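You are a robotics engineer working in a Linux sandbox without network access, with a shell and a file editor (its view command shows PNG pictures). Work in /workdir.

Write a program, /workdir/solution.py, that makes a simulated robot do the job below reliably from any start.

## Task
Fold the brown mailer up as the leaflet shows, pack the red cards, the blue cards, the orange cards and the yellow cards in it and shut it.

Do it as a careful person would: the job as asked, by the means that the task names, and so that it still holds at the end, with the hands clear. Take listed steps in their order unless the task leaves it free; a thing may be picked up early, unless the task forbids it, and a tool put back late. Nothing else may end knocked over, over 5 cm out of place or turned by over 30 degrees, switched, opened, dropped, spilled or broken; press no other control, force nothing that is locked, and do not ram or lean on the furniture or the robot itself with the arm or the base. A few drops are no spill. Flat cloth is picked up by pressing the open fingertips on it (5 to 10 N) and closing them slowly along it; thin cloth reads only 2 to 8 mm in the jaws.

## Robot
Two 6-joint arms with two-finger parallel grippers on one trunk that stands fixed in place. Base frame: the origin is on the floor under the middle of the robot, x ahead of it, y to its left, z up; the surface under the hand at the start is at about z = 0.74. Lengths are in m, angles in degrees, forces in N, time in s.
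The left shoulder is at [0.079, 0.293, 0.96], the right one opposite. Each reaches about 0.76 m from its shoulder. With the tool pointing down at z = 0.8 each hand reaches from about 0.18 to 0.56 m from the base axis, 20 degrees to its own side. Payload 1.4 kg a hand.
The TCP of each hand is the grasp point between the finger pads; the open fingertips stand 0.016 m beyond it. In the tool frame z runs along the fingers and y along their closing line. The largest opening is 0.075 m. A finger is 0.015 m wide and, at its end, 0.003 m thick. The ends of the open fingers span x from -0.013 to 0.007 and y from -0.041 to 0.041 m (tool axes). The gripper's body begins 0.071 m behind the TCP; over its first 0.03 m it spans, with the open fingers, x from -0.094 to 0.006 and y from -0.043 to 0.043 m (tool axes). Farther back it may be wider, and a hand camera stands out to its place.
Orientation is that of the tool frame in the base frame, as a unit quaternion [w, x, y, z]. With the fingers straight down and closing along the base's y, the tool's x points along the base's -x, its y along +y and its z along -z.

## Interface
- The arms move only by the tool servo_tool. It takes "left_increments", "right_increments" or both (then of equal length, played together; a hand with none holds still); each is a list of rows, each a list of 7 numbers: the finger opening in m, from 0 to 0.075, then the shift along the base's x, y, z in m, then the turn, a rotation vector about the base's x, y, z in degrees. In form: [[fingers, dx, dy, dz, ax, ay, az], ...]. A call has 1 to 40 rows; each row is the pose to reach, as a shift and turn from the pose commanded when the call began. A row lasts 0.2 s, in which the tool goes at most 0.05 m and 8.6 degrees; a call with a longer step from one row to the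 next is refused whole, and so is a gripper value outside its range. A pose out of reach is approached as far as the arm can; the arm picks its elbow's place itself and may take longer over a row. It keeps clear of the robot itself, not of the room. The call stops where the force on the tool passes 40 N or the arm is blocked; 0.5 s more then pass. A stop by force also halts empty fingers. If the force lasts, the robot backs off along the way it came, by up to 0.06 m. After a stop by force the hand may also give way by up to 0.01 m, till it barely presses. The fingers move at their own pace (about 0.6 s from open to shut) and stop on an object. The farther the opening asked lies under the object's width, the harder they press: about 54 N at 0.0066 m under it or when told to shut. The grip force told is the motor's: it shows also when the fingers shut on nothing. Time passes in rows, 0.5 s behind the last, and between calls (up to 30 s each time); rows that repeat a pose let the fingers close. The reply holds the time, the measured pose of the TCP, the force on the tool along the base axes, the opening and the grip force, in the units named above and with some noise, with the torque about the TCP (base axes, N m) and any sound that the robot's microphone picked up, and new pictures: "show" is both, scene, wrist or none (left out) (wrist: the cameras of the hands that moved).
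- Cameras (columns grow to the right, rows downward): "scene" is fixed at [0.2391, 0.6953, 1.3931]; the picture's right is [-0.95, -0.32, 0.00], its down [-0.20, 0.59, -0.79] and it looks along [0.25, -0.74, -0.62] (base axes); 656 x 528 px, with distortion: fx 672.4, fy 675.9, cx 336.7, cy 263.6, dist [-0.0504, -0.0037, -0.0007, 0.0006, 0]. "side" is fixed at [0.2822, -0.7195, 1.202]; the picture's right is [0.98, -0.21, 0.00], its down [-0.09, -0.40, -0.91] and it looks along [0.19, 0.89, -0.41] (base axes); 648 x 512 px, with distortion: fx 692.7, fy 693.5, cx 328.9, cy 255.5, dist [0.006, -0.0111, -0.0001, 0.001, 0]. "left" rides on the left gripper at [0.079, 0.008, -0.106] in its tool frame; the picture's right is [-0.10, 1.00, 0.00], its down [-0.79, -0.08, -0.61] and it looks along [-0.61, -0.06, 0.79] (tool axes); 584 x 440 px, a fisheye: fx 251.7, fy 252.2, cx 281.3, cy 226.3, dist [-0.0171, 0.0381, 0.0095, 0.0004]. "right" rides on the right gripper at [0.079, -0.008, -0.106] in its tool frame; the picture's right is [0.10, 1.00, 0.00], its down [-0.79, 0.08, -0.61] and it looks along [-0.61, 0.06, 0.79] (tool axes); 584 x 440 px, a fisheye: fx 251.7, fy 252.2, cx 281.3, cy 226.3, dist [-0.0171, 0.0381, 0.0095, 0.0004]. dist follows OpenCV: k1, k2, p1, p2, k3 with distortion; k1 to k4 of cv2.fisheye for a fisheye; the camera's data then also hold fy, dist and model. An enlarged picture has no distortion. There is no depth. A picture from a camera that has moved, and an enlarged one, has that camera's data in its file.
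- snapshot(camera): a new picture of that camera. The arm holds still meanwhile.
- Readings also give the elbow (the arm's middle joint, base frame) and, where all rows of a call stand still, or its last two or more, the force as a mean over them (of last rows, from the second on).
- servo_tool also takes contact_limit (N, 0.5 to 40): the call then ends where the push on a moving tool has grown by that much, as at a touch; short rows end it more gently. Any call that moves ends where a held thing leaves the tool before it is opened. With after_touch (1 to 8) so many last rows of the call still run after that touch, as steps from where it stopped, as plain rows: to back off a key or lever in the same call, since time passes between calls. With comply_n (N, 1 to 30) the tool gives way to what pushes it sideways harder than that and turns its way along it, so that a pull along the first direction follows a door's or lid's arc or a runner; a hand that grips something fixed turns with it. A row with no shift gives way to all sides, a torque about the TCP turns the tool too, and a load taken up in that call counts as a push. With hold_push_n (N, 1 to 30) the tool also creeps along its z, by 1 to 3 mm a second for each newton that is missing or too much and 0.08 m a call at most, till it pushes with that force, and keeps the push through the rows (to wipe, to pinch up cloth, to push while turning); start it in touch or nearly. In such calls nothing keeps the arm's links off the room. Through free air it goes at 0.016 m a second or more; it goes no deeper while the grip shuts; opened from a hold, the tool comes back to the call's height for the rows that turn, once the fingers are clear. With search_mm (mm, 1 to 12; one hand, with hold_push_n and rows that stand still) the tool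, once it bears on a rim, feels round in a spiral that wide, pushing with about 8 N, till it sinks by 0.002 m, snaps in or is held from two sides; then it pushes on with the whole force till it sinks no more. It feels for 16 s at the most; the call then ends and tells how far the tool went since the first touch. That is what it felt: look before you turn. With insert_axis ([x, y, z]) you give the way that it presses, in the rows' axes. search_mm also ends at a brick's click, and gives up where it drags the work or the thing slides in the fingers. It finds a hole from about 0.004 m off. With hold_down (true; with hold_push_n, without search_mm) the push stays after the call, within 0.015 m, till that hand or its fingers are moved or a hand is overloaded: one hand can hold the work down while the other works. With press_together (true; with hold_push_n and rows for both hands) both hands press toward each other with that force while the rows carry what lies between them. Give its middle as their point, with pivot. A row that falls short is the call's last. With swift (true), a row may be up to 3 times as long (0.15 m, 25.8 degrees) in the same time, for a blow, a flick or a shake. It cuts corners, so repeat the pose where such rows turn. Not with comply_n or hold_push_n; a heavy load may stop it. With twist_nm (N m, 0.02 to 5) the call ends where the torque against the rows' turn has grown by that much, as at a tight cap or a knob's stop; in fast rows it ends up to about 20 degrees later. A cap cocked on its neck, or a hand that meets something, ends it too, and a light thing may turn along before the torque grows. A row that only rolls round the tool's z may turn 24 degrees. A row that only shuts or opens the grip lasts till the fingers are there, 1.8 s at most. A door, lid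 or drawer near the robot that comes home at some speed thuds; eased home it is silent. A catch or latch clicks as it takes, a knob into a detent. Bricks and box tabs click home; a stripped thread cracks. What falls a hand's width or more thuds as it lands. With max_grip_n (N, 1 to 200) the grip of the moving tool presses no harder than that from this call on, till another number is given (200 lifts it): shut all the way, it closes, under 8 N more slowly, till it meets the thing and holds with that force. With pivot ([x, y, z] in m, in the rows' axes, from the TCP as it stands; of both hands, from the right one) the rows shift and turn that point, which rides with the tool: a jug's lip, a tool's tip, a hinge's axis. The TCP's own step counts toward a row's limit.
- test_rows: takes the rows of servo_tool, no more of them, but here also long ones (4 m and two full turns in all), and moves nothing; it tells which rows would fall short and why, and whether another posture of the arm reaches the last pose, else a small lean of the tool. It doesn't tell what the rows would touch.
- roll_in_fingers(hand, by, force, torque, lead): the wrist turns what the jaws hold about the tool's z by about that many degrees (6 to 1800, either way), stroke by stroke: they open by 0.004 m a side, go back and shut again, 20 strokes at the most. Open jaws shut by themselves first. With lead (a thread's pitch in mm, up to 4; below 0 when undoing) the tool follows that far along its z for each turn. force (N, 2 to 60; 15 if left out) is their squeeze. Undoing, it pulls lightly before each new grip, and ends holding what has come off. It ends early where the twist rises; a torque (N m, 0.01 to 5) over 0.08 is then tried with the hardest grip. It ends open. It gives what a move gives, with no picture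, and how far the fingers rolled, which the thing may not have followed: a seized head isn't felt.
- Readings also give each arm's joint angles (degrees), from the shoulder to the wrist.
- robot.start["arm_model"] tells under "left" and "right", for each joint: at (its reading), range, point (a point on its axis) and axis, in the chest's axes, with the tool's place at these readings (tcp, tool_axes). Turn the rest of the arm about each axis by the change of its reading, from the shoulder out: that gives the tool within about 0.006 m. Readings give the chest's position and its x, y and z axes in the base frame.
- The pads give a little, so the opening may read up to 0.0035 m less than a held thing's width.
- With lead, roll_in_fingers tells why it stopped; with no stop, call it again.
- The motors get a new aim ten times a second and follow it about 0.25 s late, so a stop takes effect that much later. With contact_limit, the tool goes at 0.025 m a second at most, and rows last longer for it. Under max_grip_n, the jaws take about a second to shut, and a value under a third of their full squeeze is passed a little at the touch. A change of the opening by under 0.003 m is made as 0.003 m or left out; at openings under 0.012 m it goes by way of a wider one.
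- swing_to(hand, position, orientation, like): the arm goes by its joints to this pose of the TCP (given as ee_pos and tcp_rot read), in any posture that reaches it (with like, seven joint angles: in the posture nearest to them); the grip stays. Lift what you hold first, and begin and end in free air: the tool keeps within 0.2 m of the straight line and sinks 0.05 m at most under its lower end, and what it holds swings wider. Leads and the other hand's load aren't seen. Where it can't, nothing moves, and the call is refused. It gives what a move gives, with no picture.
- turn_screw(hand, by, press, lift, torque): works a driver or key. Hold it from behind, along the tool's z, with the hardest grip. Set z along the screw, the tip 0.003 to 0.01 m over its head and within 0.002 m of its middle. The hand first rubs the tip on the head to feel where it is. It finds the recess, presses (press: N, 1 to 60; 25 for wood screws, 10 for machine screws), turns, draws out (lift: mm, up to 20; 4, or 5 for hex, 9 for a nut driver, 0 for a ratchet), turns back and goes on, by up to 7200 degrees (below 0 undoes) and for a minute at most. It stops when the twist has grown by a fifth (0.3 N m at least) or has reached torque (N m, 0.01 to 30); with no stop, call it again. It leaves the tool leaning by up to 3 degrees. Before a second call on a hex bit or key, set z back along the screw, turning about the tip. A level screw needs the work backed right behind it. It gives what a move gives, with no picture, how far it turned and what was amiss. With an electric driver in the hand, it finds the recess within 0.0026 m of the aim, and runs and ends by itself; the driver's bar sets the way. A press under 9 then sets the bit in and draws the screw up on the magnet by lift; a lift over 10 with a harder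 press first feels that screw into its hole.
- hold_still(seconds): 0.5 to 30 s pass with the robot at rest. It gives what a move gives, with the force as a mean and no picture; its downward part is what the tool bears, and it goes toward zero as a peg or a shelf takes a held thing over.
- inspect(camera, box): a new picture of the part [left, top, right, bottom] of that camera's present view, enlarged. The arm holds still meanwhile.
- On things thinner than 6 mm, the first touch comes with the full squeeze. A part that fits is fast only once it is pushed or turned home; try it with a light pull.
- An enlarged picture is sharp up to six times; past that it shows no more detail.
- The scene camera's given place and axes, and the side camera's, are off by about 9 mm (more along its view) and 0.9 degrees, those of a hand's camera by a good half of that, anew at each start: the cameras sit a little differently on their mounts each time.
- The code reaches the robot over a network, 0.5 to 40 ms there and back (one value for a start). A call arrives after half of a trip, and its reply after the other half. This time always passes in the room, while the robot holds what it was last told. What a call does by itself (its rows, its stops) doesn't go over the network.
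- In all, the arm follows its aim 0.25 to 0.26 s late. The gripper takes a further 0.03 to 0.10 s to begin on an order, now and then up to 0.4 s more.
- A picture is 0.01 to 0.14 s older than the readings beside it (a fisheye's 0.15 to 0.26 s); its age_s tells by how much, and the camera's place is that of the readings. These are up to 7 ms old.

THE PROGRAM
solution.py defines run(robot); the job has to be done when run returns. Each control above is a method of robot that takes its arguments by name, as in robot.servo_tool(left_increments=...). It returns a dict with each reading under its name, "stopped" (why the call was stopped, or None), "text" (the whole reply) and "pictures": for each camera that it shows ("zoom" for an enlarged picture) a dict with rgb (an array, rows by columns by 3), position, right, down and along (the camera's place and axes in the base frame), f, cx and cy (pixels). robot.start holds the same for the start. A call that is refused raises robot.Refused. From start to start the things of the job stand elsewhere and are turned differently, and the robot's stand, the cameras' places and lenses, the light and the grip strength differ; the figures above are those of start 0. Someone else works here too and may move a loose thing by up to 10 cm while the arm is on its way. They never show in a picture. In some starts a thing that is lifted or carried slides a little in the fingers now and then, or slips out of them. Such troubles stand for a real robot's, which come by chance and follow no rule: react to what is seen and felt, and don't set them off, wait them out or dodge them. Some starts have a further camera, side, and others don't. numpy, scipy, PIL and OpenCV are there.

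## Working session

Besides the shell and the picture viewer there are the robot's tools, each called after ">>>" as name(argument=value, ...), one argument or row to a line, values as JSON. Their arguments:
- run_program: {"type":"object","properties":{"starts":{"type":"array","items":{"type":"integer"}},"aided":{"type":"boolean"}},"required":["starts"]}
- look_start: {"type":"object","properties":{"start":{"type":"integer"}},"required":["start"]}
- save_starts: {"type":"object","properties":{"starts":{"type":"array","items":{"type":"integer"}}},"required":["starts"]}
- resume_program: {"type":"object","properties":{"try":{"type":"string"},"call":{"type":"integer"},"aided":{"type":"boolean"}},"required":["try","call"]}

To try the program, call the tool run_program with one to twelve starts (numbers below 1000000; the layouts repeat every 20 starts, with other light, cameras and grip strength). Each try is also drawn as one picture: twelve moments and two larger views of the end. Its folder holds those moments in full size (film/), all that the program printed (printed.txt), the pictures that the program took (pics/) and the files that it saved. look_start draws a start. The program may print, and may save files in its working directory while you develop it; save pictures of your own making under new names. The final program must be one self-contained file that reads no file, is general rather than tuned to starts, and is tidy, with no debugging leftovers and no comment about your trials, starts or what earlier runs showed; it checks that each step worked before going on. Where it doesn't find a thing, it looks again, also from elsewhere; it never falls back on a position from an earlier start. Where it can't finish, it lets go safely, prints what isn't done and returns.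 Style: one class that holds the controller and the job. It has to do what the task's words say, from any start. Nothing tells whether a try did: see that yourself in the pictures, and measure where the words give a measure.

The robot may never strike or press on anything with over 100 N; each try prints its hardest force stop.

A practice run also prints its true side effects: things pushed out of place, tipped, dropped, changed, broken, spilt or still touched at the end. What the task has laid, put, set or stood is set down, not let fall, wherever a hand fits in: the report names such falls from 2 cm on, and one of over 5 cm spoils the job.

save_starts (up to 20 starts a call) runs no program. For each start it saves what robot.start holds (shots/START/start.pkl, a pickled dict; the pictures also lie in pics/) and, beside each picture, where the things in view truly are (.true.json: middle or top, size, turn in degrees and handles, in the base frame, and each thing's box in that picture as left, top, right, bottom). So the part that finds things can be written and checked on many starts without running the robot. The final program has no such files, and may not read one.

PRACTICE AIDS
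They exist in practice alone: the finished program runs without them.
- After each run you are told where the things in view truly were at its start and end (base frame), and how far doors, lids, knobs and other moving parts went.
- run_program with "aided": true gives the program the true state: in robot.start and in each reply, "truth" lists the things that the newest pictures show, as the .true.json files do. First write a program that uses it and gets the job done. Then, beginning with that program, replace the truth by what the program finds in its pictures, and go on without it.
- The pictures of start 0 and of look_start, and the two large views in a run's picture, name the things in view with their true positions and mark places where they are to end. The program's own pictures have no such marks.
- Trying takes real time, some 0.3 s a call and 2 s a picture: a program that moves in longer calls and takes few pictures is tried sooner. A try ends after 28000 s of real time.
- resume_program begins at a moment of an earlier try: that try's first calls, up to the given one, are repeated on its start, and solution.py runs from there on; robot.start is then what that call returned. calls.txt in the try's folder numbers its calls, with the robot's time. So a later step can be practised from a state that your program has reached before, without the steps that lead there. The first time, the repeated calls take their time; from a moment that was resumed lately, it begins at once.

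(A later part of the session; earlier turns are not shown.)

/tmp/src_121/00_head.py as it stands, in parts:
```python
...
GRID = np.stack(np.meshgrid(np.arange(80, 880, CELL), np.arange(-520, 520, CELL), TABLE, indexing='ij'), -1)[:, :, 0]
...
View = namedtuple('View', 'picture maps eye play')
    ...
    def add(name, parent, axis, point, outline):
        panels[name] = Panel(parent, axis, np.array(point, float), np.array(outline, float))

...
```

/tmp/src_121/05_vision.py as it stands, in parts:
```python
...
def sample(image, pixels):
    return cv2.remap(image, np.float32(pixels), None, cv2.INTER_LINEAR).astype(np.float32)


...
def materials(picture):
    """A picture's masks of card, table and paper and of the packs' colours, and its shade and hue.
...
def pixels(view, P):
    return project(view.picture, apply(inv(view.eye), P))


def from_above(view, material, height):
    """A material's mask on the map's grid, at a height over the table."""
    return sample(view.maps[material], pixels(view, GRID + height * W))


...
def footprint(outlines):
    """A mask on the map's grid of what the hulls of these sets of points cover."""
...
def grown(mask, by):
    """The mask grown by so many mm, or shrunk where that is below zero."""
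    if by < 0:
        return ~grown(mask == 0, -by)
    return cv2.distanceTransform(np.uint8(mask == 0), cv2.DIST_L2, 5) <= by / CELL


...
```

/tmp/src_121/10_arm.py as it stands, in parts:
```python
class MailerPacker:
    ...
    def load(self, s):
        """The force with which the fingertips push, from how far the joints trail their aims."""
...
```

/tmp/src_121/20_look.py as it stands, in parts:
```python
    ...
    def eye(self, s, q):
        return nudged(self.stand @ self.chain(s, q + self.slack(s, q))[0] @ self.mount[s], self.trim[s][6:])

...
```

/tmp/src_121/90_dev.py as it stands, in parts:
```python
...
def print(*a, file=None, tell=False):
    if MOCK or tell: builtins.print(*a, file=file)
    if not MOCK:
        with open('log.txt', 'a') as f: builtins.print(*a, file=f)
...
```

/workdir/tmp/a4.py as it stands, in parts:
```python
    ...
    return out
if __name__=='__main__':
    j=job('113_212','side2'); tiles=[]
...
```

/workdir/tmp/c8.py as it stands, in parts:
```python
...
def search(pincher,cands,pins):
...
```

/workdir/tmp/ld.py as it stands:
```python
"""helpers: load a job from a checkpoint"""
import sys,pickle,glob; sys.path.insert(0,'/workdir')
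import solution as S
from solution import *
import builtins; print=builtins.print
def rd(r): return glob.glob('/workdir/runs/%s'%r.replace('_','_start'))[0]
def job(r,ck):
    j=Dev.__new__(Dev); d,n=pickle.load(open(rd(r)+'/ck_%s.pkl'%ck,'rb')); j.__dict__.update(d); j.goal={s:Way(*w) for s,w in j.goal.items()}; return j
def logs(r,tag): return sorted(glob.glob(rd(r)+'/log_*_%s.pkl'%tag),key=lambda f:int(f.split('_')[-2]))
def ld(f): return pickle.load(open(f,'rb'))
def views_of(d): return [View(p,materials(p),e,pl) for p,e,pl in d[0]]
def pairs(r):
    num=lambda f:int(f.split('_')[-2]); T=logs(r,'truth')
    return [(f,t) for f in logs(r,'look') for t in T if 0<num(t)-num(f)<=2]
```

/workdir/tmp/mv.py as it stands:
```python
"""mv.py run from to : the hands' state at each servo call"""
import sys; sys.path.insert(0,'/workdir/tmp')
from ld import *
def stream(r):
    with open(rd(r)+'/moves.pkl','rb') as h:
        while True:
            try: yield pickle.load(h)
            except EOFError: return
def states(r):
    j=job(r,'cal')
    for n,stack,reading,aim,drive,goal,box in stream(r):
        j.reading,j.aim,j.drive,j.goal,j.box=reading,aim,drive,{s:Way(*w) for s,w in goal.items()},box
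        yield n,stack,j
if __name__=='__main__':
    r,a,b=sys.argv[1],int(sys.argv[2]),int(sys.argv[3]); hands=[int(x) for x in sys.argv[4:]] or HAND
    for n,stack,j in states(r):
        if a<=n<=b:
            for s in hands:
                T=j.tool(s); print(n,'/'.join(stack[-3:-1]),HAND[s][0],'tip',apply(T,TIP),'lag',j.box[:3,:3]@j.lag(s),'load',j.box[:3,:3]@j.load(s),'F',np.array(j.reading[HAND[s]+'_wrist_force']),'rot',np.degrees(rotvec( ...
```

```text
truly, at the start (base frame, m): brown mailer middle [0.299, -0.016, 0.741], turned -74.0 degrees; red cards middle [0.415, 0.184, 0.749], turned 104.0 degrees; brown mailer inside top [0.303, -0.015, 0.743], turned -74.0 degrees; blue cards middle [0.43, -0.307, 0.749], turned -112.0 degrees; orange cards middle [0.685, 0.132, 0.749], turned 140.0 degrees; yellow cards middle [0.593, -0.16, 0.749], turned 129.0 degrees; brown mailer left back ear middle [0.355, 0.123, 0.741], turned to 0.0 degrees (shut 90.0, open 0.0); brown mailer left outer wall middle [0.265, 0.101, 0.741], turned to 0.0 degrees (shut 90.0, open 0.0); brown mailer left wall top middle [0.256, 0.132, 0.741], turned to 0.0 degrees (shut 90.0, open 0.0); brown mailer left inner wall middle [0.248, 0.163, 0.741], turned to 0.0 degrees (shut 90.0, open 0.0); brown mailer back wall middle [0.389, 0.009, 0.741], turned to -0.0 degrees (shut 90.0, open 0.0); brown mailer left front ear middle [0.178, 0.072, 0.741], turned to -0.0 degrees (shut 90.0, open 0.0); brown mailer right outer wall middle [0.333, -0.134, 0.741], turned to 0.0 degrees (shut 90.0, open 0.0); brown mailer left lid wing middle [0.45, 0.135, 0.741], turned to 0.0 degrees (shut 90.0, open 0.0); brown mailer right wall top middle [0.342, -0.165, 0.741], turned to 0.0 degrees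 (shut 90.0, open 0.0); brown mailer right front ear middle [0.244, -0.156, 0.741], turned to -0.0 degrees (shut 90.0, open 0.0)
truly, at the end (base frame, m): brown mailer middle [0.397, -0.051, 0.741], turned -111.0 degrees; red cards middle [0.441, -0.03, 0.752], turned -22.0 degrees; brown mailer inside top [0.401, -0.053, 0.743], turned -111.0 degrees; blue cards middle [0.417, -0.095, 0.752], turned -21.0 degrees; orange cards middle [0.387, -0.002, 0.752], turned -21.0 degrees; yellow cards middle [0.361, -0.074, 0.752], turned 159.0 degrees; brown mailer right wall top middle [0.364, -0.135, 0.799], turned to 93.5 degrees (shut 90.0, open 0.0); brown mailer left wall top middle [0.43, 0.033, 0.799], turned to 91.9 degrees (shut 90.0, open 0.0); brown mailer left front ear middle [0.397, 0.046, 0.77], turned to 89.6 degrees (shut 90.0, open 0.0); brown mailer right back ear middle [0.397, -0.148, 0.769], turned to 89.6 degrees (shut 90.0, open 0.0); brown mailer right outer wall middle [0.363, -0.138, 0.771], turned to 89.5 degrees (shut 90.0, open 0.0); brown mailer right lid wing middle [0.368, -0.126, 0.776], turned to 93.2 degrees (shut 90.0, open 0.0); brown mailer right inner wall middle [0.366, -0.132, 0.771], turned to 85.8 degrees (shut 90.0, open 0.0); brown mailer left outer wall middle [0.432, 0.036, 0.771], turned to 89.5 degrees (shut 90.0, open 0.0); brown mailer left lid wing middle [0.427, 0.025, 0.776], turned to 89.8 degrees (shut 90.0, open 0.0); brown mailer left inner wall middle [0.429, 0.029, 0.771], turned to 87.4 degrees (shut 90.0, open 0.0)
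truly, parts that move: brown mailer left back ear turns from 90 (shut) to 0 (open) degrees: 0 at the start, -5.4 to 152.5 on the way, 89.6 at the end; brown mailer left outer wall turns from 90 (shut) to 0 (open) degrees: 0 at the start, -0.1 to 90.4 on the way, 89.5 at the end; brown mailer left wall top turns from 90 (shut) to 0 (open) degrees: 0 at the start, 0 to 98.1 on the way, 91.9 at the end; brown mailer left inner wall turns from 90 (shut) to 0 (open) degrees: 0 at the start, 0 to 98.3 on the way, 87.4 at the end; brown mailer back wall turns from 90 (shut) to 0 (open) degrees: -0 at the start, -0.1 to 137.3 on the way, 90.8 at the end; brown mailer left front ear turns from 90 (shut) to 0 (open) degrees: -0 at the start, -24.9 to 149.6 on the way, 89.6 at the end; brown mailer right outer wall turns from 90 (shut) to 0 (open) degrees: 0 at the start, -0.1 to 90 on the way, 89.5 at the end; brown mailer left lid wing turns from 90 (shut) to 0 (open) degrees: 0 at the start, 0 to 158.6 on the way, 89.8 at the end
END call 696 t 1424

start 224: the program ran to its end; ended at 1413 s after 698 calls; force stops 0; side effects: none; picture: runs/121_start224/film.png
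truly, at the start (base frame, m): brown mailer middle [0.323, -0.071, 0.741], turned -75.0 degrees; red cards middle [0.392, 0.205, 0.749], turned 151.0 degrees; brown mailer inside top [0.326, -0.07, 0.743], turned -75.0 degrees; blue cards middle [0.552, -0.226, 0.749], turned -160.0 degrees; orange cards middle [0.581, 0.177, 0.749], turned 144.0 degrees; yellow cards middle [0.477, -0.23, 0.749], turned 0.0 degrees; pink ticket roll middle [0.26, -0.432, 0.755], turned -15.0 degrees; pink ticket roll middle [0.188, -0.433, 0.755], turned -65.0 degrees; pink ticket roll middle [0.322, -0.388, 0.755], turned 10.0 degrees; pink ticket roll middle [0.256, -0.358, 0.755], turned -40.0 degrees; pink ticket roll middle [0.184, -0.36, 0.755], turned -90.0 degrees; brown mailer left inner wall middle [0.274, 0.11, 0.741], turned to 0.0 degrees (shut 90.0, open 0.0); brown mailer left wall top middle [0.283, 0.079, 0.741], turned to 0.0 degrees (shut 90.0, open 0.0); brown mailer left outer wall middle [0.291, 0.048, 0.741], turned to 0.0 degrees (shut 90.0, open 0.0); brown mailer left front ear middle [0.203, 0.02, 0.741], turned to -0.0 degrees (shut 90.0, open 0.0); brown mailer left back ear middle [0.381, 0.068, 0.741], turned to 0.0 degrees (shut 90.0, open 0.0)
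truly, at the end (base frame, m): brown mailer middle [0.407, 0.005, 0.741], turned -113.0 degrees; red cards middle [0.452, 0.024, 0.752], turned 158.0 degrees; brown mailer inside top [0.411, 0.003, 0.743], turned -113.0 degrees; blue cards middle [0.426, -0.044, 0.752], turned 159.0 degrees; orange cards middle [0.397, 0.048, 0.752], turned -22.0 degrees; yellow cards middle [0.374, -0.018, 0.752], turned -21.0 degrees; brown mailer right wall top middle [0.372, -0.078, 0.799], turned to 93.5 degrees (shut 90.0, open 0.0); brown mailer left wall top middle [0.442, 0.088, 0.799], turned to 92.6 degrees (shut 90.0, open 0.0); brown mailer right back ear middle [0.405, -0.092, 0.769], turned to 89.6 degrees (shut 90.0, open 0.0); brown mailer right outer wall middle [0.371, -0.082, 0.771], turned to 89.5 degrees (shut 90.0, open 0.0); brown mailer left front ear middle [0.409, 0.102, 0.77], turned to 89.6 degrees (shut 90.0, open 0.0); brown mailer right lid wing middle [0.376, -0.068, 0.776], turned to 97.9 degrees (shut 90.0, open 0.0); brown mailer right inner wall middle [0.374, -0.075, 0.771], turned to 85.8 degrees (shut 90.0, open 0.0); brown mailer right front ear middle [0.339, -0.064, 0.77], turned to 89.6 degrees (shut 90.0, open 0.0); brown mailer left outer wall middle [0.444, 0.091, 0.771], turned to 89.5 degrees (shut 90.0, open 0.0); brown mailer left lid wing middle [0.439, 0.08, 0.776], turned to 89.9 degrees (shut 90.0, open 0.0)
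truly, parts that move: brown mailer left inner wall turns from 90 (shut) to 0 (open) degrees: 0 at the start, 0 to 99.3 on the way, 86.6 at the end; brown mailer left wall top turns from 90 (shut) to 0 (open) degrees: 0 at the start, -0.2 to 97.4 on the way, 92.6 at the end; brown mailer left outer wall turns from 90 (shut) to 0 (open) degrees: 0 at the start, -0.1 to 90 on the way, 89.5 at the end; brown mailer left front ear turns from 90 (shut) to 0 (open) degrees: -0 at the start, -19.6 to 147.9 on the way, 89.6 at the end; brown mailer left back ear turns from 90 (shut) to 0 (open) degrees: 0 at the start, -5.1 to 153.2 on the way, 89.6 at the end; brown mailer right inner wall turns from 90 (shut) to 0 (open) degrees: 0 at the start, 0 to 110.3 on the way, 85.8 at the end; brown mailer right front ear turns from 90 (shut) to 0 (open) degrees: -0 at the start, -19.6 to 154.1 on the way, 89.6 at the end; brown mailer right wall top turns from 90 (shut) to 0 (open) degrees: 0 at the start, 0 to 97.5 on the way, 93.5 at the end
END call 698 t 1413

start 232: the program ran to its end; ended at 751 s after 338 calls; force stops 1, the hardest at 48 N; side effects: none; picture: runs/121_start232/film.png
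truly, at the start (base frame, m): brown mailer middle [0.414, 0.023, 0.741], turned -80.0 degrees; red cards middle [0.701, 0.286, 0.749], turned -153.0 degrees; brown mailer inside top [0.418, 0.024, 0.743], turned -80.0 degrees; blue cards middle [0.578, -0.15, 0.749], turned -139.0 degrees; orange cards middle [0.571, 0.296, 0.749], turned 47.0 degrees; yellow cards middle [0.674, -0.137, 0.749], turned 44.0 degrees; brown mailer left inner wall middle [0.383, 0.207, 0.741], turned to 0.0 degrees (shut 90.0, open 0.0); brown mailer left wall top middle [0.388, 0.176, 0.741], turned to 0.0 degrees (shut 90.0, open 0.0); brown mailer left front ear middle [0.304, 0.125, 0.741], turned to -0.0 degrees (shut 90.0, open 0.0); brown mailer left outer wall middle [0.394, 0.144, 0.741], turned to 0.0 degrees (shut 90.0, open 0.0); pink ticket roll middle [0.338, -0.333, 0.755], turned -65.0 degrees; pink ticket roll middle [0.41, -0.332, 0.755], turned -15.0 degrees; brown mailer left back ear middle [0.485, 0.156, 0.741], turned to 0.0 degrees (shut 90.0, open 0.0); brown mailer front wall middle [0.323, 0.008, 0.741], turned to 0.0 degrees (shut 90.0, open 0.0); pink ticket roll middle [0.334, -0.26, 0.755], turned -90.0 degrees; pink ticket roll middle [0.472, -0.288, 0.755], turned 10.0 degrees
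truly, at the end (base frame, m): brown mailer middle [0.341, 0.082, 0.749], turned -87.0 degrees; red cards middle [0.701, 0.286, 0.749], turned -153.0 degrees; brown mailer inside top [0.345, 0.083, 0.751], turned -87.0 degrees; blue cards middle [0.578, -0.15, 0.749], turned -139.0 degrees; orange cards middle [0.571, 0.296, 0.749], turned 47.0 degrees; yellow cards middle [0.674, -0.137, 0.749], turned 44.0 degrees; brown mailer left inner wall middle [0.333, 0.269, 0.748], turned to 0.2 degrees (shut 90.0, open 0.0); brown mailer left wall top middle [0.334, 0.237, 0.748], turned to 0.3 degrees (shut 90.0, open 0.0); brown mailer right inner wall middle [0.35, -0.104, 0.75], turned to 0.2 degrees (shut 90.0, open 0.0); brown mailer right wall top middle [0.348, -0.072, 0.75], turned to 0.1 degrees (shut 90.0, open 0.0); brown mailer left outer wall middle [0.336, 0.205, 0.748], turned to -0.1 degrees (shut 90.0, open 0.0); brown mailer right outer wall middle [0.347, -0.04, 0.75], turned to 0.2 degrees (shut 90.0, open 0.0); brown mailer left back ear middle [0.427, 0.205, 0.754], turned to 0.9 degrees (shut 90.0, open 0.0); brown mailer right back ear middle [0.438, -0.032, 0.753], turned to -4.1 degrees (shut 90.0, open 0.0); brown mailer left front ear middle [0.245, 0.196, 0.739], turned to -0.0 degrees (shut 90.0, open 0.0); brown mailer right front ear middle [0.255, -0.04, 0.74], turned to 1.3 degrees (shut 90.0, open 0.0)
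truly, parts that move: brown mailer left inner wall turns from 90 (shut) to 0 (open) degrees: 0 at the start, -0.1 to 0.2 on the way, 0.2 at the end; brown mailer left wall top turns from 90 (shut) to 0 (open) degrees: 0 at the start, 0 to 0.5 on the way, 0.3 at the end; brown mailer left front ear turns from 90 (shut) to 0 (open) degrees: -0 at the start, -0.1 to 0.2 on the way, -0 at the end; brown mailer left outer wall turns from 90 (shut) to 0 (open) degrees: 0 at the start, -0.4 to 0.1 on the way, -0.1 at the end; brown mailer left back ear turns from 90 (shut) to 0 (open) degrees: 0 at the start, 0 to 1.4 on the way, 0.9 at the end; brown mailer front wall turns from 90 (shut) to 0 (open) degrees: 0 at the start, -0.1 to 1.1 on the way, -0.1 at the end; brown mailer right front ear turns from 90 (shut) to 0 (open) degrees: -0 at the start, -0 to 3 on the way, 1.3 at the end; brown mailer right inner wall turns from 90 (shut) to 0 (open) degrees: 0 at the start, 0 to 0.8 on the way, 0.2 at the end
SETBACK 338 j.crease_walls() a crease does not stay folded
END call 338 t 751

start 230: the program ran to its end; ended at 1398 s after 693 calls; force stops 0; side effects: none; picture: runs/121_start230/film.png
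truly, at the start (base frame, m): brown mailer middle [0.265, 0.075, 0.741], turned -88.0 degrees; red cards middle [0.388, 0.308, 0.749], turned -22.0 degrees; brown mailer inside top [0.269, 0.075, 0.743], turned -88.0 degrees; blue cards middle [0.381, -0.148, 0.749], turned -12.0 degrees; orange cards middle [0.5, 0.298, 0.749], turned 40.0 degrees; yellow cards middle [0.553, -0.079, 0.749], turned -168.0 degrees; brown mailer right outer wall middle [0.27, -0.048, 0.741], turned to 0.0 degrees (shut 90.0, open 0.0); brown mailer right wall top middle [0.271, -0.08, 0.741], turned to 0.0 degrees (shut 90.0, open 0.0); brown mailer right inner wall middle [0.272, -0.112, 0.741], turned to 0.0 degrees (shut 90.0, open 0.0); brown mailer right front ear middle [0.178, -0.047, 0.741], turned to -0.0 degrees (shut 90.0, open 0.0); brown mailer right back ear middle [0.361, -0.041, 0.741], turned to 0.0 degrees (shut 90.0, open 0.0); brown mailer left wall top middle [0.26, 0.229, 0.741], turned to 0.0 degrees (shut 90.0, open 0.0); brown mailer left inner wall middle [0.259, 0.261, 0.741], turned to 0.0 degrees (shut 90.0, open 0.0); brown mailer left back ear middle [0.353, 0.196, 0.741], turned to 0.0 degrees (shut 90.0, open 0.0); brown mailer left outer wall middle [0.261, 0.197, 0.741], turned to 0.0 degrees (shut 90.0, open 0.0); brown mailer front wall middle [0.173, 0.071, 0.741], turned to 0.0 degrees (shut 90.0, open 0.0)
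truly, at the end (base frame, m): brown mailer middle [0.392, 0.075, 0.741], turned -113.0 degrees; red cards middle [0.435, 0.093, 0.752], turned 156.0 degrees; brown mailer inside top [0.396, 0.073, 0.743], turned -113.0 degrees; blue cards middle [0.409, 0.027, 0.752], turned -24.0 degrees; orange cards middle [0.381, 0.118, 0.752], turned -22.0 degrees; yellow cards middle [0.353, 0.051, 0.752], turned -22.0 degrees; brown mailer right wall top middle [0.357, -0.008, 0.799], turned to 93.4 degrees (shut 90.0, open 0.0); brown mailer left wall top middle [0.427, 0.158, 0.799], turned to 92.8 degrees (shut 90.0, open 0.0); brown mailer right back ear middle [0.39, -0.022, 0.769], turned to 89.6 degrees (shut 90.0, open 0.0); brown mailer right outer wall middle [0.356, -0.011, 0.771], turned to 89.5 degrees (shut 90.0, open 0.0); brown mailer left lid wing middle [0.424, 0.151, 0.776], turned to 89.4 degrees (shut 90.0, open 0.0); brown mailer left outer wall middle [0.428, 0.161, 0.771], turned to 89.5 degrees (shut 90.0, open 0.0); brown mailer left inner wall middle [0.426, 0.155, 0.771], turned to 86.5 degrees (shut 90.0, open 0.0); brown mailer right lid wing middle [0.361, 0.001, 0.776], turned to 93.2 degrees (shut 90.0, open 0.0); brown mailer right inner wall middle [0.359, -0.005, 0.771], turned to 85.8 degrees (shut 90.0, open 0.0); brown mailer left back ear middle [0.459, 0.145, 0.769], turned to 89.6 degrees (shut 90.0, open 0.0)
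truly, parts that move: brown mailer right outer wall turns from 90 (shut) to 0 (open) degrees: 0 at the start, -0.3 to 90 on the way, 89.5 at the end; brown mailer right wall top turns from 90 (shut) to 0 (open) degrees: 0 at the start, 0 to 95.2 on the way, 93.4 at the end; brown mailer right inner wall turns from 90 (shut) to 0 (open) degrees: 0 at the start, 0 to 110.2 on the way, 85.8 at the end; brown mailer right front ear turns from 90 (shut) to 0 (open) degrees: -0 at the start, -20.9 to 156.6 on the way, 89.6 at the end; brown mailer right back ear turns from 90 (shut) to 0 (open) degrees: 0 at the start, -6.7 to 147.3 on the way, 89.6 at the end; brown mailer left wall top turns from 90 (shut) to 0 (open) degrees: 0 at the start, 0 to 98 on the way, 92.8 at the end; brown mailer left inner wall turns from 90 (shut) to 0 (open) degrees: 0 at the start, -0.1 to 99.1 on the way, 86.5 at the end; brown mailer left back ear turns from 90 (shut) to 0 (open) degrees: 0 at the start, -6.7 to 147 on the way, 89.6 at the end
END call 693 t 1398
```

```bash
cd /workdir && python3 tmp/sm.py 121 | cut -c1-260
```

```text
220: <still 78.7> <calibration [12, 12] 6.4> . |cal=58| drag:y . shift:o Po settle(2.7,5.3) . shift:y Py settle(6.9,12.2) settle(12.2,11.4) settle(11.4,6.2) . shift:b Pb . shift:r Pr .. |arr=168| wL11 wL99 |wing=214| flap70 wR11 wR97 |lid=283| back75 front13 f
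221: <still 22.4> <calibration [12, 11] 6.4> . |cal=58| shift:b Pb . shift:r Pr .. |arr=121| wL11 wL96 |wing=171| flap75 wR8 wR96 |lid=241| back74 front11 front20 front82 iL14 iR13 |walls=337| feL92 beL92 feR97 beR92 |ears=451| front84 lid-73 |side1=500| lid-7
222: <still 77.3> <calibration [12, 12] 5.5> . |cal=58| shift:b Pb . shift:r Pr .. |arr=123| wL7 wL99 |wing=167| . flap74 wR7 wR95 |lid=251| . back73 front10 front20 front88 iL11 iR12 |walls=354| feL88 beL89 feR93 beR96 |ears=464| front84 lid-73 |side1=508| li
223: <still 66.2> <calibration [12, 12] 5.2> . |cal=58| shift:r Pr . shift:b Pb settle(9.1,5.9) .. |arr=104| wL11 wL90 |wing=146| flap71 wR11 wR96 |lid=223| back73 settle(3.5,6.0) front15 front24 front88 iL14 iR13 |walls=333| feL89 beL93 feR92 beR92 |ears=458|
224: <still 80.1> <calibration [12, 12] 7.4> . |cal=58| shift:y Py . shift:r Pr .. |arr=124| wL8 wL94 |wing=169| flap62 wR10 wR101 |lid=240| back73 front10 front18 front86 iL12 iR13 |walls=335| feL88 beL93 feR93 beR95 |ears=443| settle(2.3,5.0) <WARN moved red
225: <still 59.8> <calibration [12, 12] 5.6> . |cal=58| shift:b <WARN moved blue [ 449. -216.] [ 421. -241.] #61> Pb(MOVED -27 -24) settle(13.6,12.5) op74.4 <WARN lay flat blue [ 409.1 -252.6  749. ] [ 0.  0. 10.] #71> <WARN moved blue [ 421. -241.] [ 409. -25
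226: <still 70.9> <calibration [12, 12] 6.2> . |cal=58| shift:o Po . shift:r Pr settle(10.2,7.1) settle(7.1,10.7) settle(2.2,5.7) .. |arr=111| wL11 wL103 |wing=154| flap64 wR9 wR94 |lid=223| back74 front12 front22 front80 iL14 iR14 |walls=320| feL93 beL91 feR9
228: <still 51.8> <calibration [12, 12] 6.9> . |cal=58| shift:b Pb . shift:r Pr .. |arr=106| wL10 wL99 |wing=149| flap70 settle(5.4,5.9) wR10 wR99 |lid=223| back74 front11 front20 front78 iL15 iR13 |walls=324| feL93 beL96 feR92 beR94 |ears=441| front84 lid-75 
230: <still 79.5> <calibration [12, 11] 6.8> . |cal=58| shift:y Py settle(3.8,7.6) settle(7.6,9.7) settle(9.7,11.3) . shift:b Pb . shift:r Pr . |arr=116| wL11 wL95 |wing=160| flap68 wR9 wR95 |lid=233| back73 front12 front21 front84 iL13 iR12 |walls=335| feL91 
232: <still 68.7> <calibration [12, 11] 7.3> . |cal=58| .. |arr=78| wL11 wL100 |wing=119| STOP#138(left 48 N ) op0.0 flap34 . flap71 settle(3.2,4.6) wR10 wR94 |lid=216| . back2 . back7 . back9 . back9 <SETBACK 338 j.crease_walls() a crease does not stay folded
234: <still 98.1> <calibration [12, 12] 5.5> . |cal=58| shift:b Pb settle(5.1,5.1) <WARN moved blue [ 576. -200.] [ 563. -202.] #77> . shift:r Pr <WARN moved red [496. 224.] [503. 196.] #93> .. |arr=107| wL11 wL96 |wing=150| . flap67 wR11 wR94 |lid=238| back73
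236: <still 40.4> <calibration [12, 12] 5.7> . |cal=58| shift:y Py . shift:b Pb . shift:r Pr .. |arr=125| wL11 wL98 |wing=167| flap69 wR11 wR92 |lid=242| back74 front12 front22 front83 iL15 iR15 |walls=339| feL89 beL95 feR92 beR94 |ears=448| front87 lid-74 |si
```

```bash
cd /workdir && sed -n '/checkpoint wing/,$p' runs/121_start232/log.txt | cut -c1-250 | head -60; ls runs/121_start232/pics | sed -n '1,200p' | tr '\n' ' ' | cut -c900-2200
```

```text
== checkpoint wing call 119
NOTE 137 ['left hand out of reach, approached as far as the arm can: row 1 (row 1: the arm would meet the other arm; short by 0.012 m and 2.0 degrees)']
NOTE 138 ['stopped in row 3 (left hand): the force on the tool passed its limit at 48 N (the readings are from after the stop); the commanded pose is now the measured one']
STOPS 138 servo_tool ['stops so far: 1, the hardest at 48 N'] stopped in row 3 (left hand): the force on the tool passed its limit at 48 N (the readings are from after the stop); the commanded pose is now the measured one
STOPPED stopped in row 3 (left hand): the force on the tool passed its limit at 48 N (the readings are from after the stop); the commanded pose is now the measured one
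opening 0.0
settle 18.7 3.3
settle 11.3 1.1
#146 look 0.80 [266.4  82.5] -0.2 flap 34 wL 93 {flap wL}
#154 look 0.83 [274.   71.3] 0.1  {}
  B flap 41/1.2(1,0) 48/2.2(-0,1) 56/3.0(-2,0) 68/3.7(-6,-1) 79/4.8(-9,-1) 94/5.4(-12,-2) 109/5.8(-14,-3) 122/6.3(-12,-5)
#176 look 0.83 [274.5  71.3] -0.0 flap 71 {flap}
settle 3.4 3.2
settle 3.2 4.6
settle 4.6 0.6
pinch 58.9 52.7 19.1
#190 look 0.83 [275.4  69.3] -0.4 wR 10 {wR}
  B wR 16/1.5(1,-3) 22/3.3(2,-4) 29/5.0(3,-3) 91/4.0(8,6) 105/3.8(4,-5) 116/3.9(4,-4) 128/4.1(1,-2) 136/4.8(1,-1) 145/3.6(0,-1) 150/3.4(0,-0) 155/3.3(1,0)
#216 look 0.83 [275.5  69.1] -0.4 wR 94 {wR}
== checkpoint lid call 216
#227 look 0.84 [299.2  68.4] 0.3  {}
wing grip 2.2
#245 look 0.83 [345.1  68.9] -0.6 back 2 lid -3 beL -1 beR -1 {back lid beL beR}
#258 look 0.85 [306.1  65.4] -1.7  {}
wing grip 2.2
#276 look 0.76 [341.5  66.8] -0.3 back 7 lid -12 beL 3 beR -2 {back lid beL beR}
#289 look 0.78 [305.   65.9] -1.6  {}
wing grip 2.2
#307 look 0.75 [342.7  67.7] -0.4 back 9 lid -14 beL 4 beR -2 {back lid beL beR}
#320 look 0.77 [304.6  65.4] -1.6  {}
wing grip 2.2
#338 look 0.72 [339.9  67. ] -0.5 back 9 lid -14 beL 4 beR -0 {back lid beL beR}
SETBACK 338 j.crease_walls() a crease does not stay folded
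END call 338 t 751
_scene.json 064_scene.png 067_left.json 067_left.png 068_right.json 068_right.png 069_scene.json 069_scene.png 079_left.json 079_left.png 080_right.json 080_right.png 081_scene.json 081_scene.png 092_left.json 092_left.png 093_right.json 093_right.png 094_scene.json 094_scene.png 108_left.json 108_left.png 109_right.json 109_right.png 110_scene.json 110_scene.png 140_left.json 140_left.png 141_right.json 141_right.png 142_scene.json 142_scene.png 170_left.json 170_left.png 171_right.json 171_right.png 172_scene.json 172_scene.png 179_left.json 179_left.png 180_right.json 180_right.png 181_scene.json 181_scene.png 203_left.json 203_left.png 204_right.json 204_right.png 205_scene.json 205_scene.png 218_left.json 218_left.png 219_right.json 219_right.png 220_scene.json 220_scene.png 246_left.json 246_left.png 247_right.json 247_right.png 248_scene.json 248_scene.png 257_left.json 257_left.png 258_right.json 258_right.png 259_scene.json 259_scene.png 276_left.json 276_left.png 277_right.json 277_right.png 278_scene.json 278_scene.png 290_left.json 290_left.png 291_right.json 291_right.png 292_scene.json 292_scene.png 309_left.json 309_left.png 310_right.json 310_right.png 311_scene.json 311_scene.png 322_left.json 322_left.png 323_right.json 323_right.png 324_scene.json 324_scene.png 
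```

View /workdir/runs/121_start232/film.png

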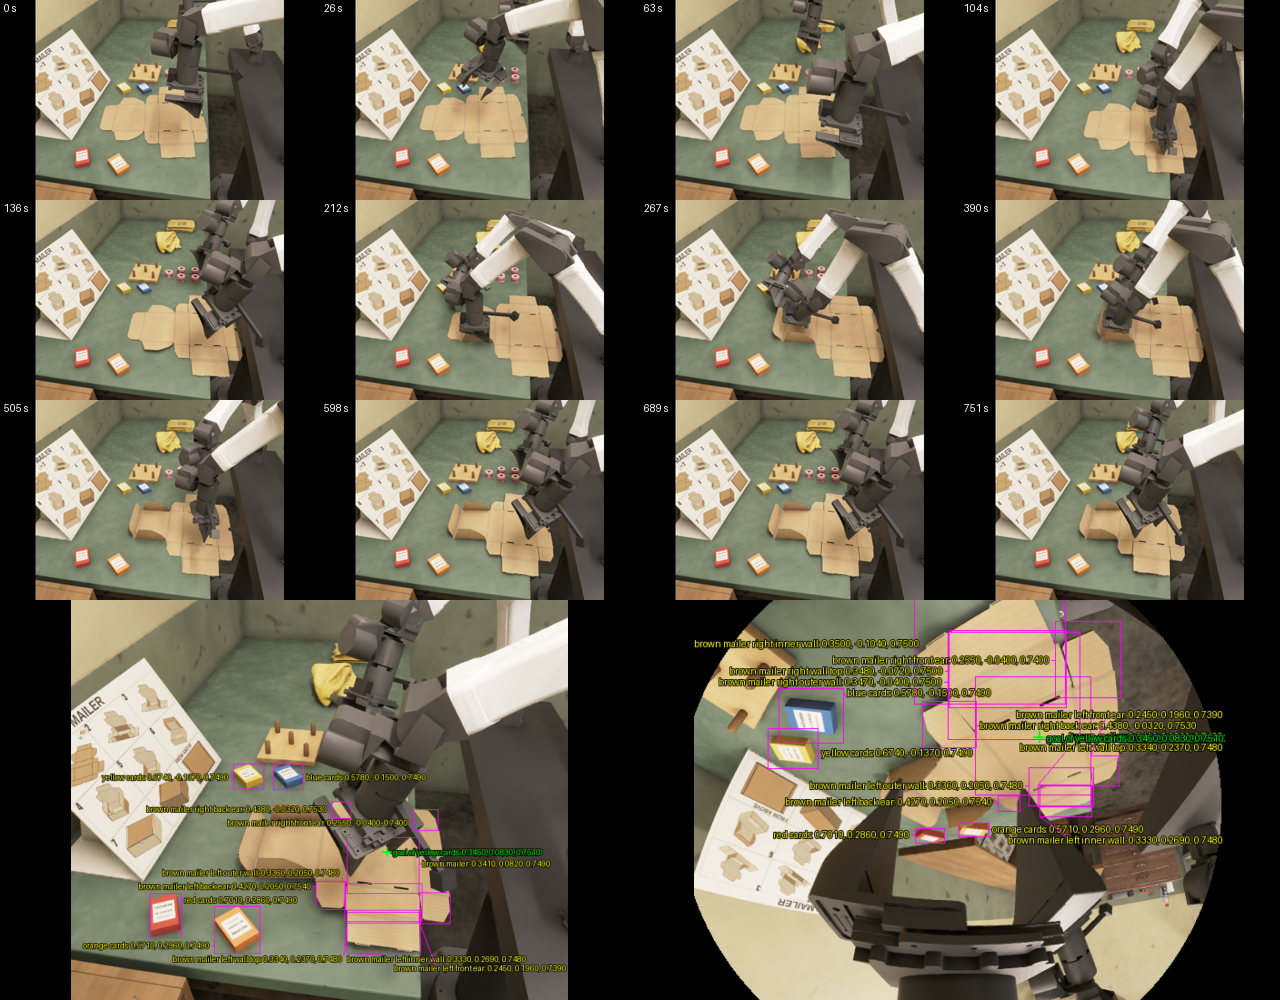

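```bash
cd /workdir && sed -n '/def crease_back_wall/,/def latch_side/p' src/30_fold.py | head -40
```

```text
    def crease_back_wall(self, s, most):
        """Takes the lid by a wing and carries it over the base, nearly level: that folds the back wall
        forward and the lid back, out of the hands' way. Then draws the blank to its next station."""
        at = partial(self.wing_grip, s)
        R, first = lean(-s, 12, 34, 90), self.angles.get('back', 0)
        pitch = first + self.angles.get('lid', 0)
        self.move({s: self.route(s, at(40, first, pitch, 58), 62) + [at(40, first, pitch)]})
        self.hold_down(-s, (-22, -s * 21), R, slant=0, force=26)
        self.move({s: at(0, first, pitch)}, speed=60, rest=4)
        self.note('wing grip', self.opening(s))
        arc = np.linspace(first, most, 10)[1:]
        stages = list(zip(arc, np.interp(arc, [30, 70], [9.5, 7.3])))
        braced = [self.shifted(self.goal[-s], push=0.85 * force * sin(a) * U - 26 * W) for a, force in stages]
        self.move({s: [at(0, a, a / 12, 0, force) for a, force in stages], -s: braced}, speed=60, rest=2)
        self.peek('z')
        self.dwell()
        self.move({s: [at(0, a, 12) for a in np.linspace(most, 92, 5)],
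                   -s: self.shifted(self.goal[-s], push=-18 * W)}, speed=60, rest=2)
        self.lift_off(-s, slant=0)
        self.make_room(s)
        self.angles.update(back=88, lid=-75)
        self.box = self.inland
        self.move({s: self.shifted(at(0, 92, 12), 8 * U)}, speed=70, rest=2)
        self.move({s: at(30, 92, 12)}, speed=100, rest=2)
        self.move({s: at(30, 92, 12, 55)})
        self.angles.update({'back': 75, 'lid': -70, ('back ear', s): -10, ('back ear', -s): -10})
        self.look('back', 'lid', ('back ear', s), ('back ear', -s))

    def crease_ear(self, s, end, most):
        """Folds an ear in past the right angle; `end` is 1 at the back and -1 at the front."""
        name = ('back ear' if end > 0 else 'front ear', s)

        def at(a, gap=0.0):
            R = lean(s, 52, 32) if end > 0 else lean(s, np.interp(a, [100, 140], [-12, 0]), 38, 90)
            higher = max(0, 76 - self.angles['back']) / 2 if end > 0 and a < 10 else 0
            return self.above_table(self.sweep(name, a, (end * 87 + higher, s * 135), R, gap), 5)

        first = self.angles[name] if end > 0 or self.angles[name] > 45 else -10
        start = at(first, gap=13)
        self.hold_base(-s)
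```

```bash
cd /workdir && cat > tmp/a5.py <<'P'
import sys; sys.path.insert(0,'tmp')
from ld import *
import glob,re
tiles=[]
for r in ('113_212','121_232'):
    j=job(r,'cal'); print(r,j.edge,j.borne[:2,3],j.inland[:2,3],j.box[:2,3])
    t=ld(logs(r,'tour')[-1])
    views=[View(p,materials(p),j.eye(s,q),None) for s,q,p in t]
    green=sum(from_above(v,'table',0) for v in views)
    seen=sum(sample(np.ones(v.maps['table'].shape,np.uint8),pixels(v,GRID)) for v in views)
    im=np.dstack([j.table*90,np.clip(green*25,0,255),(green>=4)*120]).astype(np.uint8)
    tiles.append(cv2.resize(im[::-1,::-1],None,fx=2.5,fy=2.5,interpolation=0))
cv2.imwrite('tmp/m1.png',np.hstack(tiles))
E={}
for f in glob.glob('runs/1[0-2][0-9]_start*/ck_cal.pkl'):
    d=pickle.load(open(f,'rb'))[0]; n=int(re.search(r'start(\d+)',f)[1]); E.setdefault(n%20,[]).append(int(d['edge']))
print(sorted(E.items()))
P
python3 tmp/a5.py; python3 - <<'P'
import sys; sys.path.insert(0,'/workdir/tmp')
from mv import *
for n,stack,reading,aim,drive,goal,box in stream('121_232'):
    if 135<=n<=139: print(n,stack[-3:],[l for l in reading['text'].split('\n') if not l.startswith(('right_','chest','left_t','left_j','left_el','left_f','left_g'))], aim[1][:3,3])
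P
```

```text
113_212 256.0 [346.  68.] [432.  68.] [407.7   4.9]
121_232 208.0 [298.  68.] [395.  68.] [407.9   4.9]
[(0, [172, 172, 176, 172]), (1, [120, 116, 120, 120]), (2, [216, 212]), (3, [160, 160]), (4, [116, 116]), (5, [168, 164]), (6, [124]), (7, [128, 128, 128]), (8, [136]), (9, [136, 136, 140]), (10, [128, 132, 128]), (11, [252, 252]), (12, [208, 252, 260, 256, 256]), (13, [128, 120, 124, 124]), (14, [204, 204, 204, 204]), (15, [136, 136]), (16, [172, 172, 172]), (17, [264, 264, 268, 260, 264]), (18, [208, 208, 208]), (19, [168, 168, 168, 168])]
135 ['bend', 'bend', 'move'] ['t: 226.2', 'left_ee_pos: [0.4749, 0.0903, 0.7442]', 'left_wrist_force: [-3.5, 2.5, 22.3]', "left joints allow a turn about the tool's z of: [160.0, -80.0]", "right joints allow a turn about the tool's z of: [60.0, -170.0]"] [374.  146.8 663.8]
136 ['bend', 'bend', 'move'] ['t: 226.9', 'left_ee_pos: [0.4759, 0.0913, 0.7441]', 'left_wrist_force: [-6.0, 1.8, 22.7]', "left joints allow a turn about the tool's z of: [160.0, -80.0]", "right joints allow a turn about the tool's z of: [60.0, -170.0]"] [385.1 144.1 666. ]
137 ['bend', 'bend', 'move'] ['t: 227.6', 'left_ee_pos: [0.4756, 0.0909, 0.7442]', 'left_wrist_force: [-5.5, 3.0, 22.8]', 'left hand out of reach, approached as far as the arm can: row 1 (row 1: the arm would meet the other arm; short by 0.012 m and 2.0 degrees)', "left joints allow a turn about the tool's z of: [0.0, -80.0]", "right joints allow a turn about the tool's z of: [60.0, 0.0]"] [397.8 141.8 668.9]
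138 ['bend', 'bend', 'move'] ['t: 228.6', 'left_ee_pos: [0.4808, 0.0832, 0.7502]', 'left_wrist_force: [1.8, -0.2, 1.2]', "left joints allow a turn about the tool's z of: [160.0, -80.0]", "right joints allow a turn about the tool's z of: [70.0, -170.0]", 'stops so far: 1, the hardest at 48 N', 'stopped in row 3 (left hand): the force on the tool passed its limit at 48 N (the readings are from after the stop); the commanded pose is now the measured one'] [475.6  90.9 744.2]
139 ['insist', 'back_off', 'move'] ['t: 230.0', 'left_ee_pos: [0.481, 0.0835, 0.7506]', 'left_wrist_force: [0.2, -0.5, 1.8]', 'left_mean force: [0.65, -0.47, 1.25]', "left joints allow a turn about the tool's z of: [160.0, -80.0]", "right joints allow a turn about the tool's z of: [70.0, -170.0]", 'stops so far: 1, the hardest at 48 N'] [480.8  83.2 750.2]
```

View /workdir/tmp/m1.png

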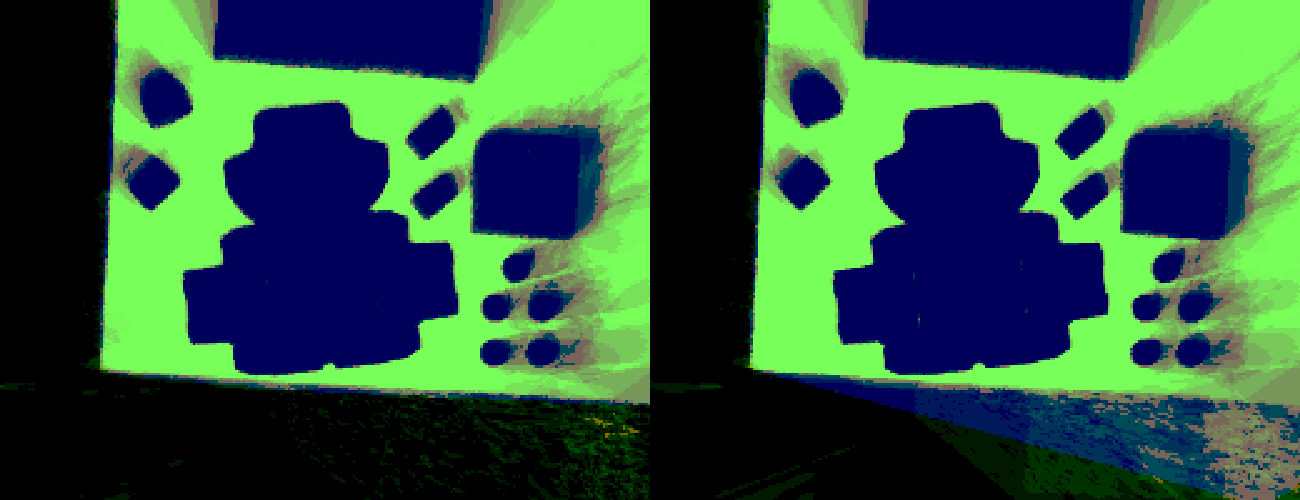

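```bash
cd /workdir && cat > tmp/a6.py <<'P'
import sys; sys.path.insert(0,'tmp')
from ld import *
import glob,re
from multiprocessing import Pool
def one(f):
    m=re.search(r'runs/(\d+)_start(\d+)',f); r=m[1]+'_'+m[2]
    j=job(r,'cal'); t=ld(logs(r,'tour')[-1])
    views=[View(p,materials(p),j.eye(s,q),None) for s,q,p in t]
    return int(m[2])%20,r,sum(from_above(v,'table',0) for v in views)
if __name__=='__main__':
    out=sorted(Pool(8).map(one,glob.glob('runs/1[0-2][0-9]_start*/ck_cal.pkl')+glob.glob('runs/9[0-9]_start*/ck_cal.pkl')),key=lambda x:x[:2]); pickle.dump(out,open('tmp/greens.pkl','wb')); print(len(out))
    tiles=[cv2.applyColorMap(np.uint8(np.clip(g*12,0,255)),cv2.COLORMAP_JET)[::-1,::-1].copy() for _,_,g in out]
    for t,(l,r,_) in zip(tiles,out): cv2.putText(t,'%d %s'%(l,r),(70,12),0,0.4,(255,255,255))
    seen=set(); keep=[]
    for t,(l,r,g) in sorted(zip(tiles,out),key=lambda x:-(x[1][2]>=3).sum()):
        if l not in seen: seen.add(l); keep.append((l,t))
    keep=[t for l,t in sorted(keep,key=lambda x:x[0])]
    cv2.imwrite('tmp/m1.png',np.vstack([np.hstack(keep[i:i+5]) for i in range(0,20,5)]))
P
nproc; python3 tmp/a6.py
```

```text
2
59
```

View /workdir/tmp/m1.png

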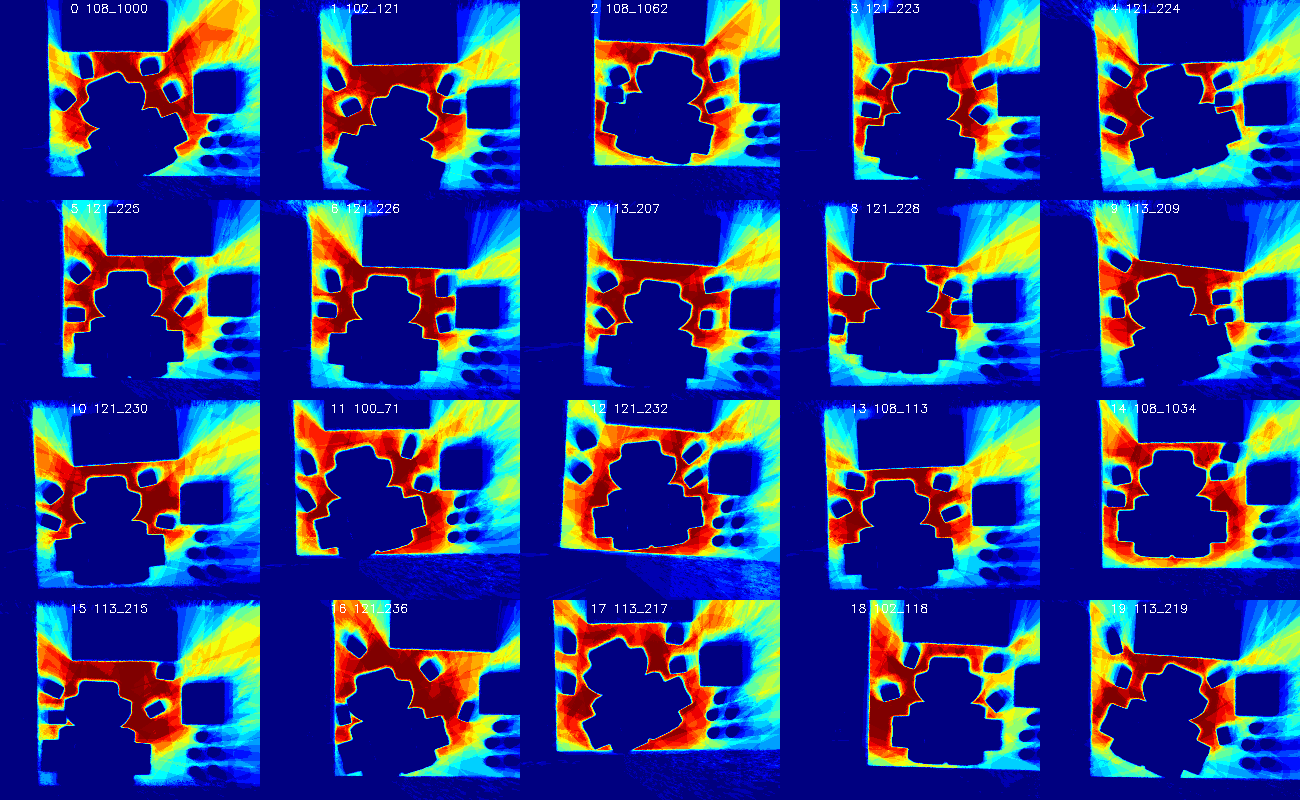

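```bash
cd /workdir && cat > tmp/a7.py <<'P'
import sys; sys.path.insert(0,'tmp')
from ld import *
out=pickle.load(open('tmp/greens.pkl','rb'))
R={}
for l,r,g in out:
    for th in (4,7,8,9):
        t=footprint([GRID[grown(grown(g >= th, -8), 8)]]) > 0
        x,y,_=GRID[t].T; m=np.clip(y[np.abs(x-480)<40].max()-284,-52,80); e=x[np.abs(y-m)<20].min()
        R.setdefault(l,{}).setdefault(th,[]).append((e,m))
for l in R: print(l,' | '.join('%d-%d %d..%d'%(np.min(v,0)[0],np.max(v,0)[0],np.min(v,0)[1],np.max(v,0)[1]) for v in R[l].values()))
P
python3 tmp/a7.py; grep -h "NOTE" runs/1[012][0-9]_*/log.txt | grep -v "left the tool" | sed 's/NOTE [0-9]* //; s/row [0-9]*/row N/g' | cut -c1-200 | sort | uniq -c | sort -rn | head -20
```

```text
0 172-176 40..44 | 172-176 36..40 | 176-200 36..40 | 204-204 36..40
1 116-120 -12..-8 | 132-140 -12..-12 | 148-156 -12..-12 | 192-204 -16..-12
2 212-216 -52..-52 | 216-216 -52..-52 | 216-216 -52..-52 | 216-216 -52..-52
3 160-160 -52..-52 | 160-160 -52..-52 | 160-164 -52..-52 | 168-200 -52..-52
4 116-116 12..16 | 124-128 4..8 | 132-140 4..8 | 144-148 0..4
5 164-168 -16..-12 | 168-168 -20..-20 | 168-168 -20..-20 | 172-176 -20..-20
6 124-124 76..76 | 132-132 36..36 | 152-152 36..36 | 168-168 36..36
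7 128-128 -24..-24 | 148-172 -28..-28 | 188-244 -28..-28 | 224-248 -28..-28
8 136-136 48..48 | 140-140 44..44 | 148-148 44..44 | 172-172 44..44
9 136-140 4..44 | 144-168 0..4 | 176-204 0..4 | 220-236 0..0
10 128-132 80..80 | 152-164 80..80 | 188-192 80..80 | 204-208 80..80
11 252-252 80..80 | 256-256 80..80 | 260-260 80..80 | 260-260 80..80
12 208-260 68..72 | 260-264 64..64 | 264-268 64..64 | 268-268 64..64
13 120-128 48..52 | 136-136 48..48 | 148-152 44..48 | 184-188 44..48
14 204-204 -12..-8 | 204-208 -12..-12 | 208-208 -12..-12 | 208-208 -12..-12
15 136-136 80..80 | 196-196 80..80 | 200-200 80..80 | 232-236 80..80
16 172-172 -52..-52 | 192-192 -52..-52 | 192-192 -52..-52 | 192-196 -52..-52
17 260-268 80..80 | 272-272 80..80 | 272-276 80..80 | 276-276 80..80
18 208-208 -52..-52 | 208-208 -52..-52 | 208-208 -52..-52 | 208-208 -52..-52
19 168-168 36..40 | 168-168 32..32 | 168-168 28..32 | 168-172 28..32
    101 ['heard: click, click']
      3 ['right hand out of reach, approached as far as the arm can: row N (row N: the arm would meet the other arm; short by 0.009 m and 2.0 degrees)']
      2 ['stopped in row N (right hand): the force on the tool passed its limit at 40 N (the readings are from after the stop); the commanded pose is now the measured one']
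      2 ['stopped in row N (left hand): the force on the tool passed its limit at 40 N (the readings are from after the stop); the commanded pose is now the measured one']
      2 ['right hand out of reach, approached as far as the arm can: row N (row N: the arm would meet the other arm; short by 0.01 m and 2.0 degrees)']
      1 ['stopped in row N (left hand): the force on the tool passed its limit at 48 N (the readings are from after the stop); the commanded pose is now the measured one']
      1 ['stopped in row N (left hand): the force on the tool passed its limit at 225 N (the readings are from after the stop); the commanded pose is now the measured one']
      1 ['right hand out of reach, approached as far as the arm can: row N (row N: the arm would meet the other arm; short by 0.01 m and 4.0 degrees)']
      1 ['right hand out of reach, approached as far as the arm can: row N (row N: the arm would meet the other arm; short by 0.009 m and 0.0 degrees)']
      1 ['left hand out of reach, approached as far as the arm can: row N (row N: the arm would meet the other arm; short by 0.012 m and 2.0 degrees)']
      1 ['left hand out of reach, approached as far as the arm can: row N (row N: the arm is stretched; short by 0.01 m and 2.0 degrees)']
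      1 ['left hand out of reach, approached as far as the arm can: row N (row N: the arm is stretched; short by 0.003 m and 0.0 degrees)']
      1 ["right hand out of reach, approached as far as the arm can: row N (row N: the arm can't take that pose from this posture; short by 0.02 m and 0.0 degrees)"]
```

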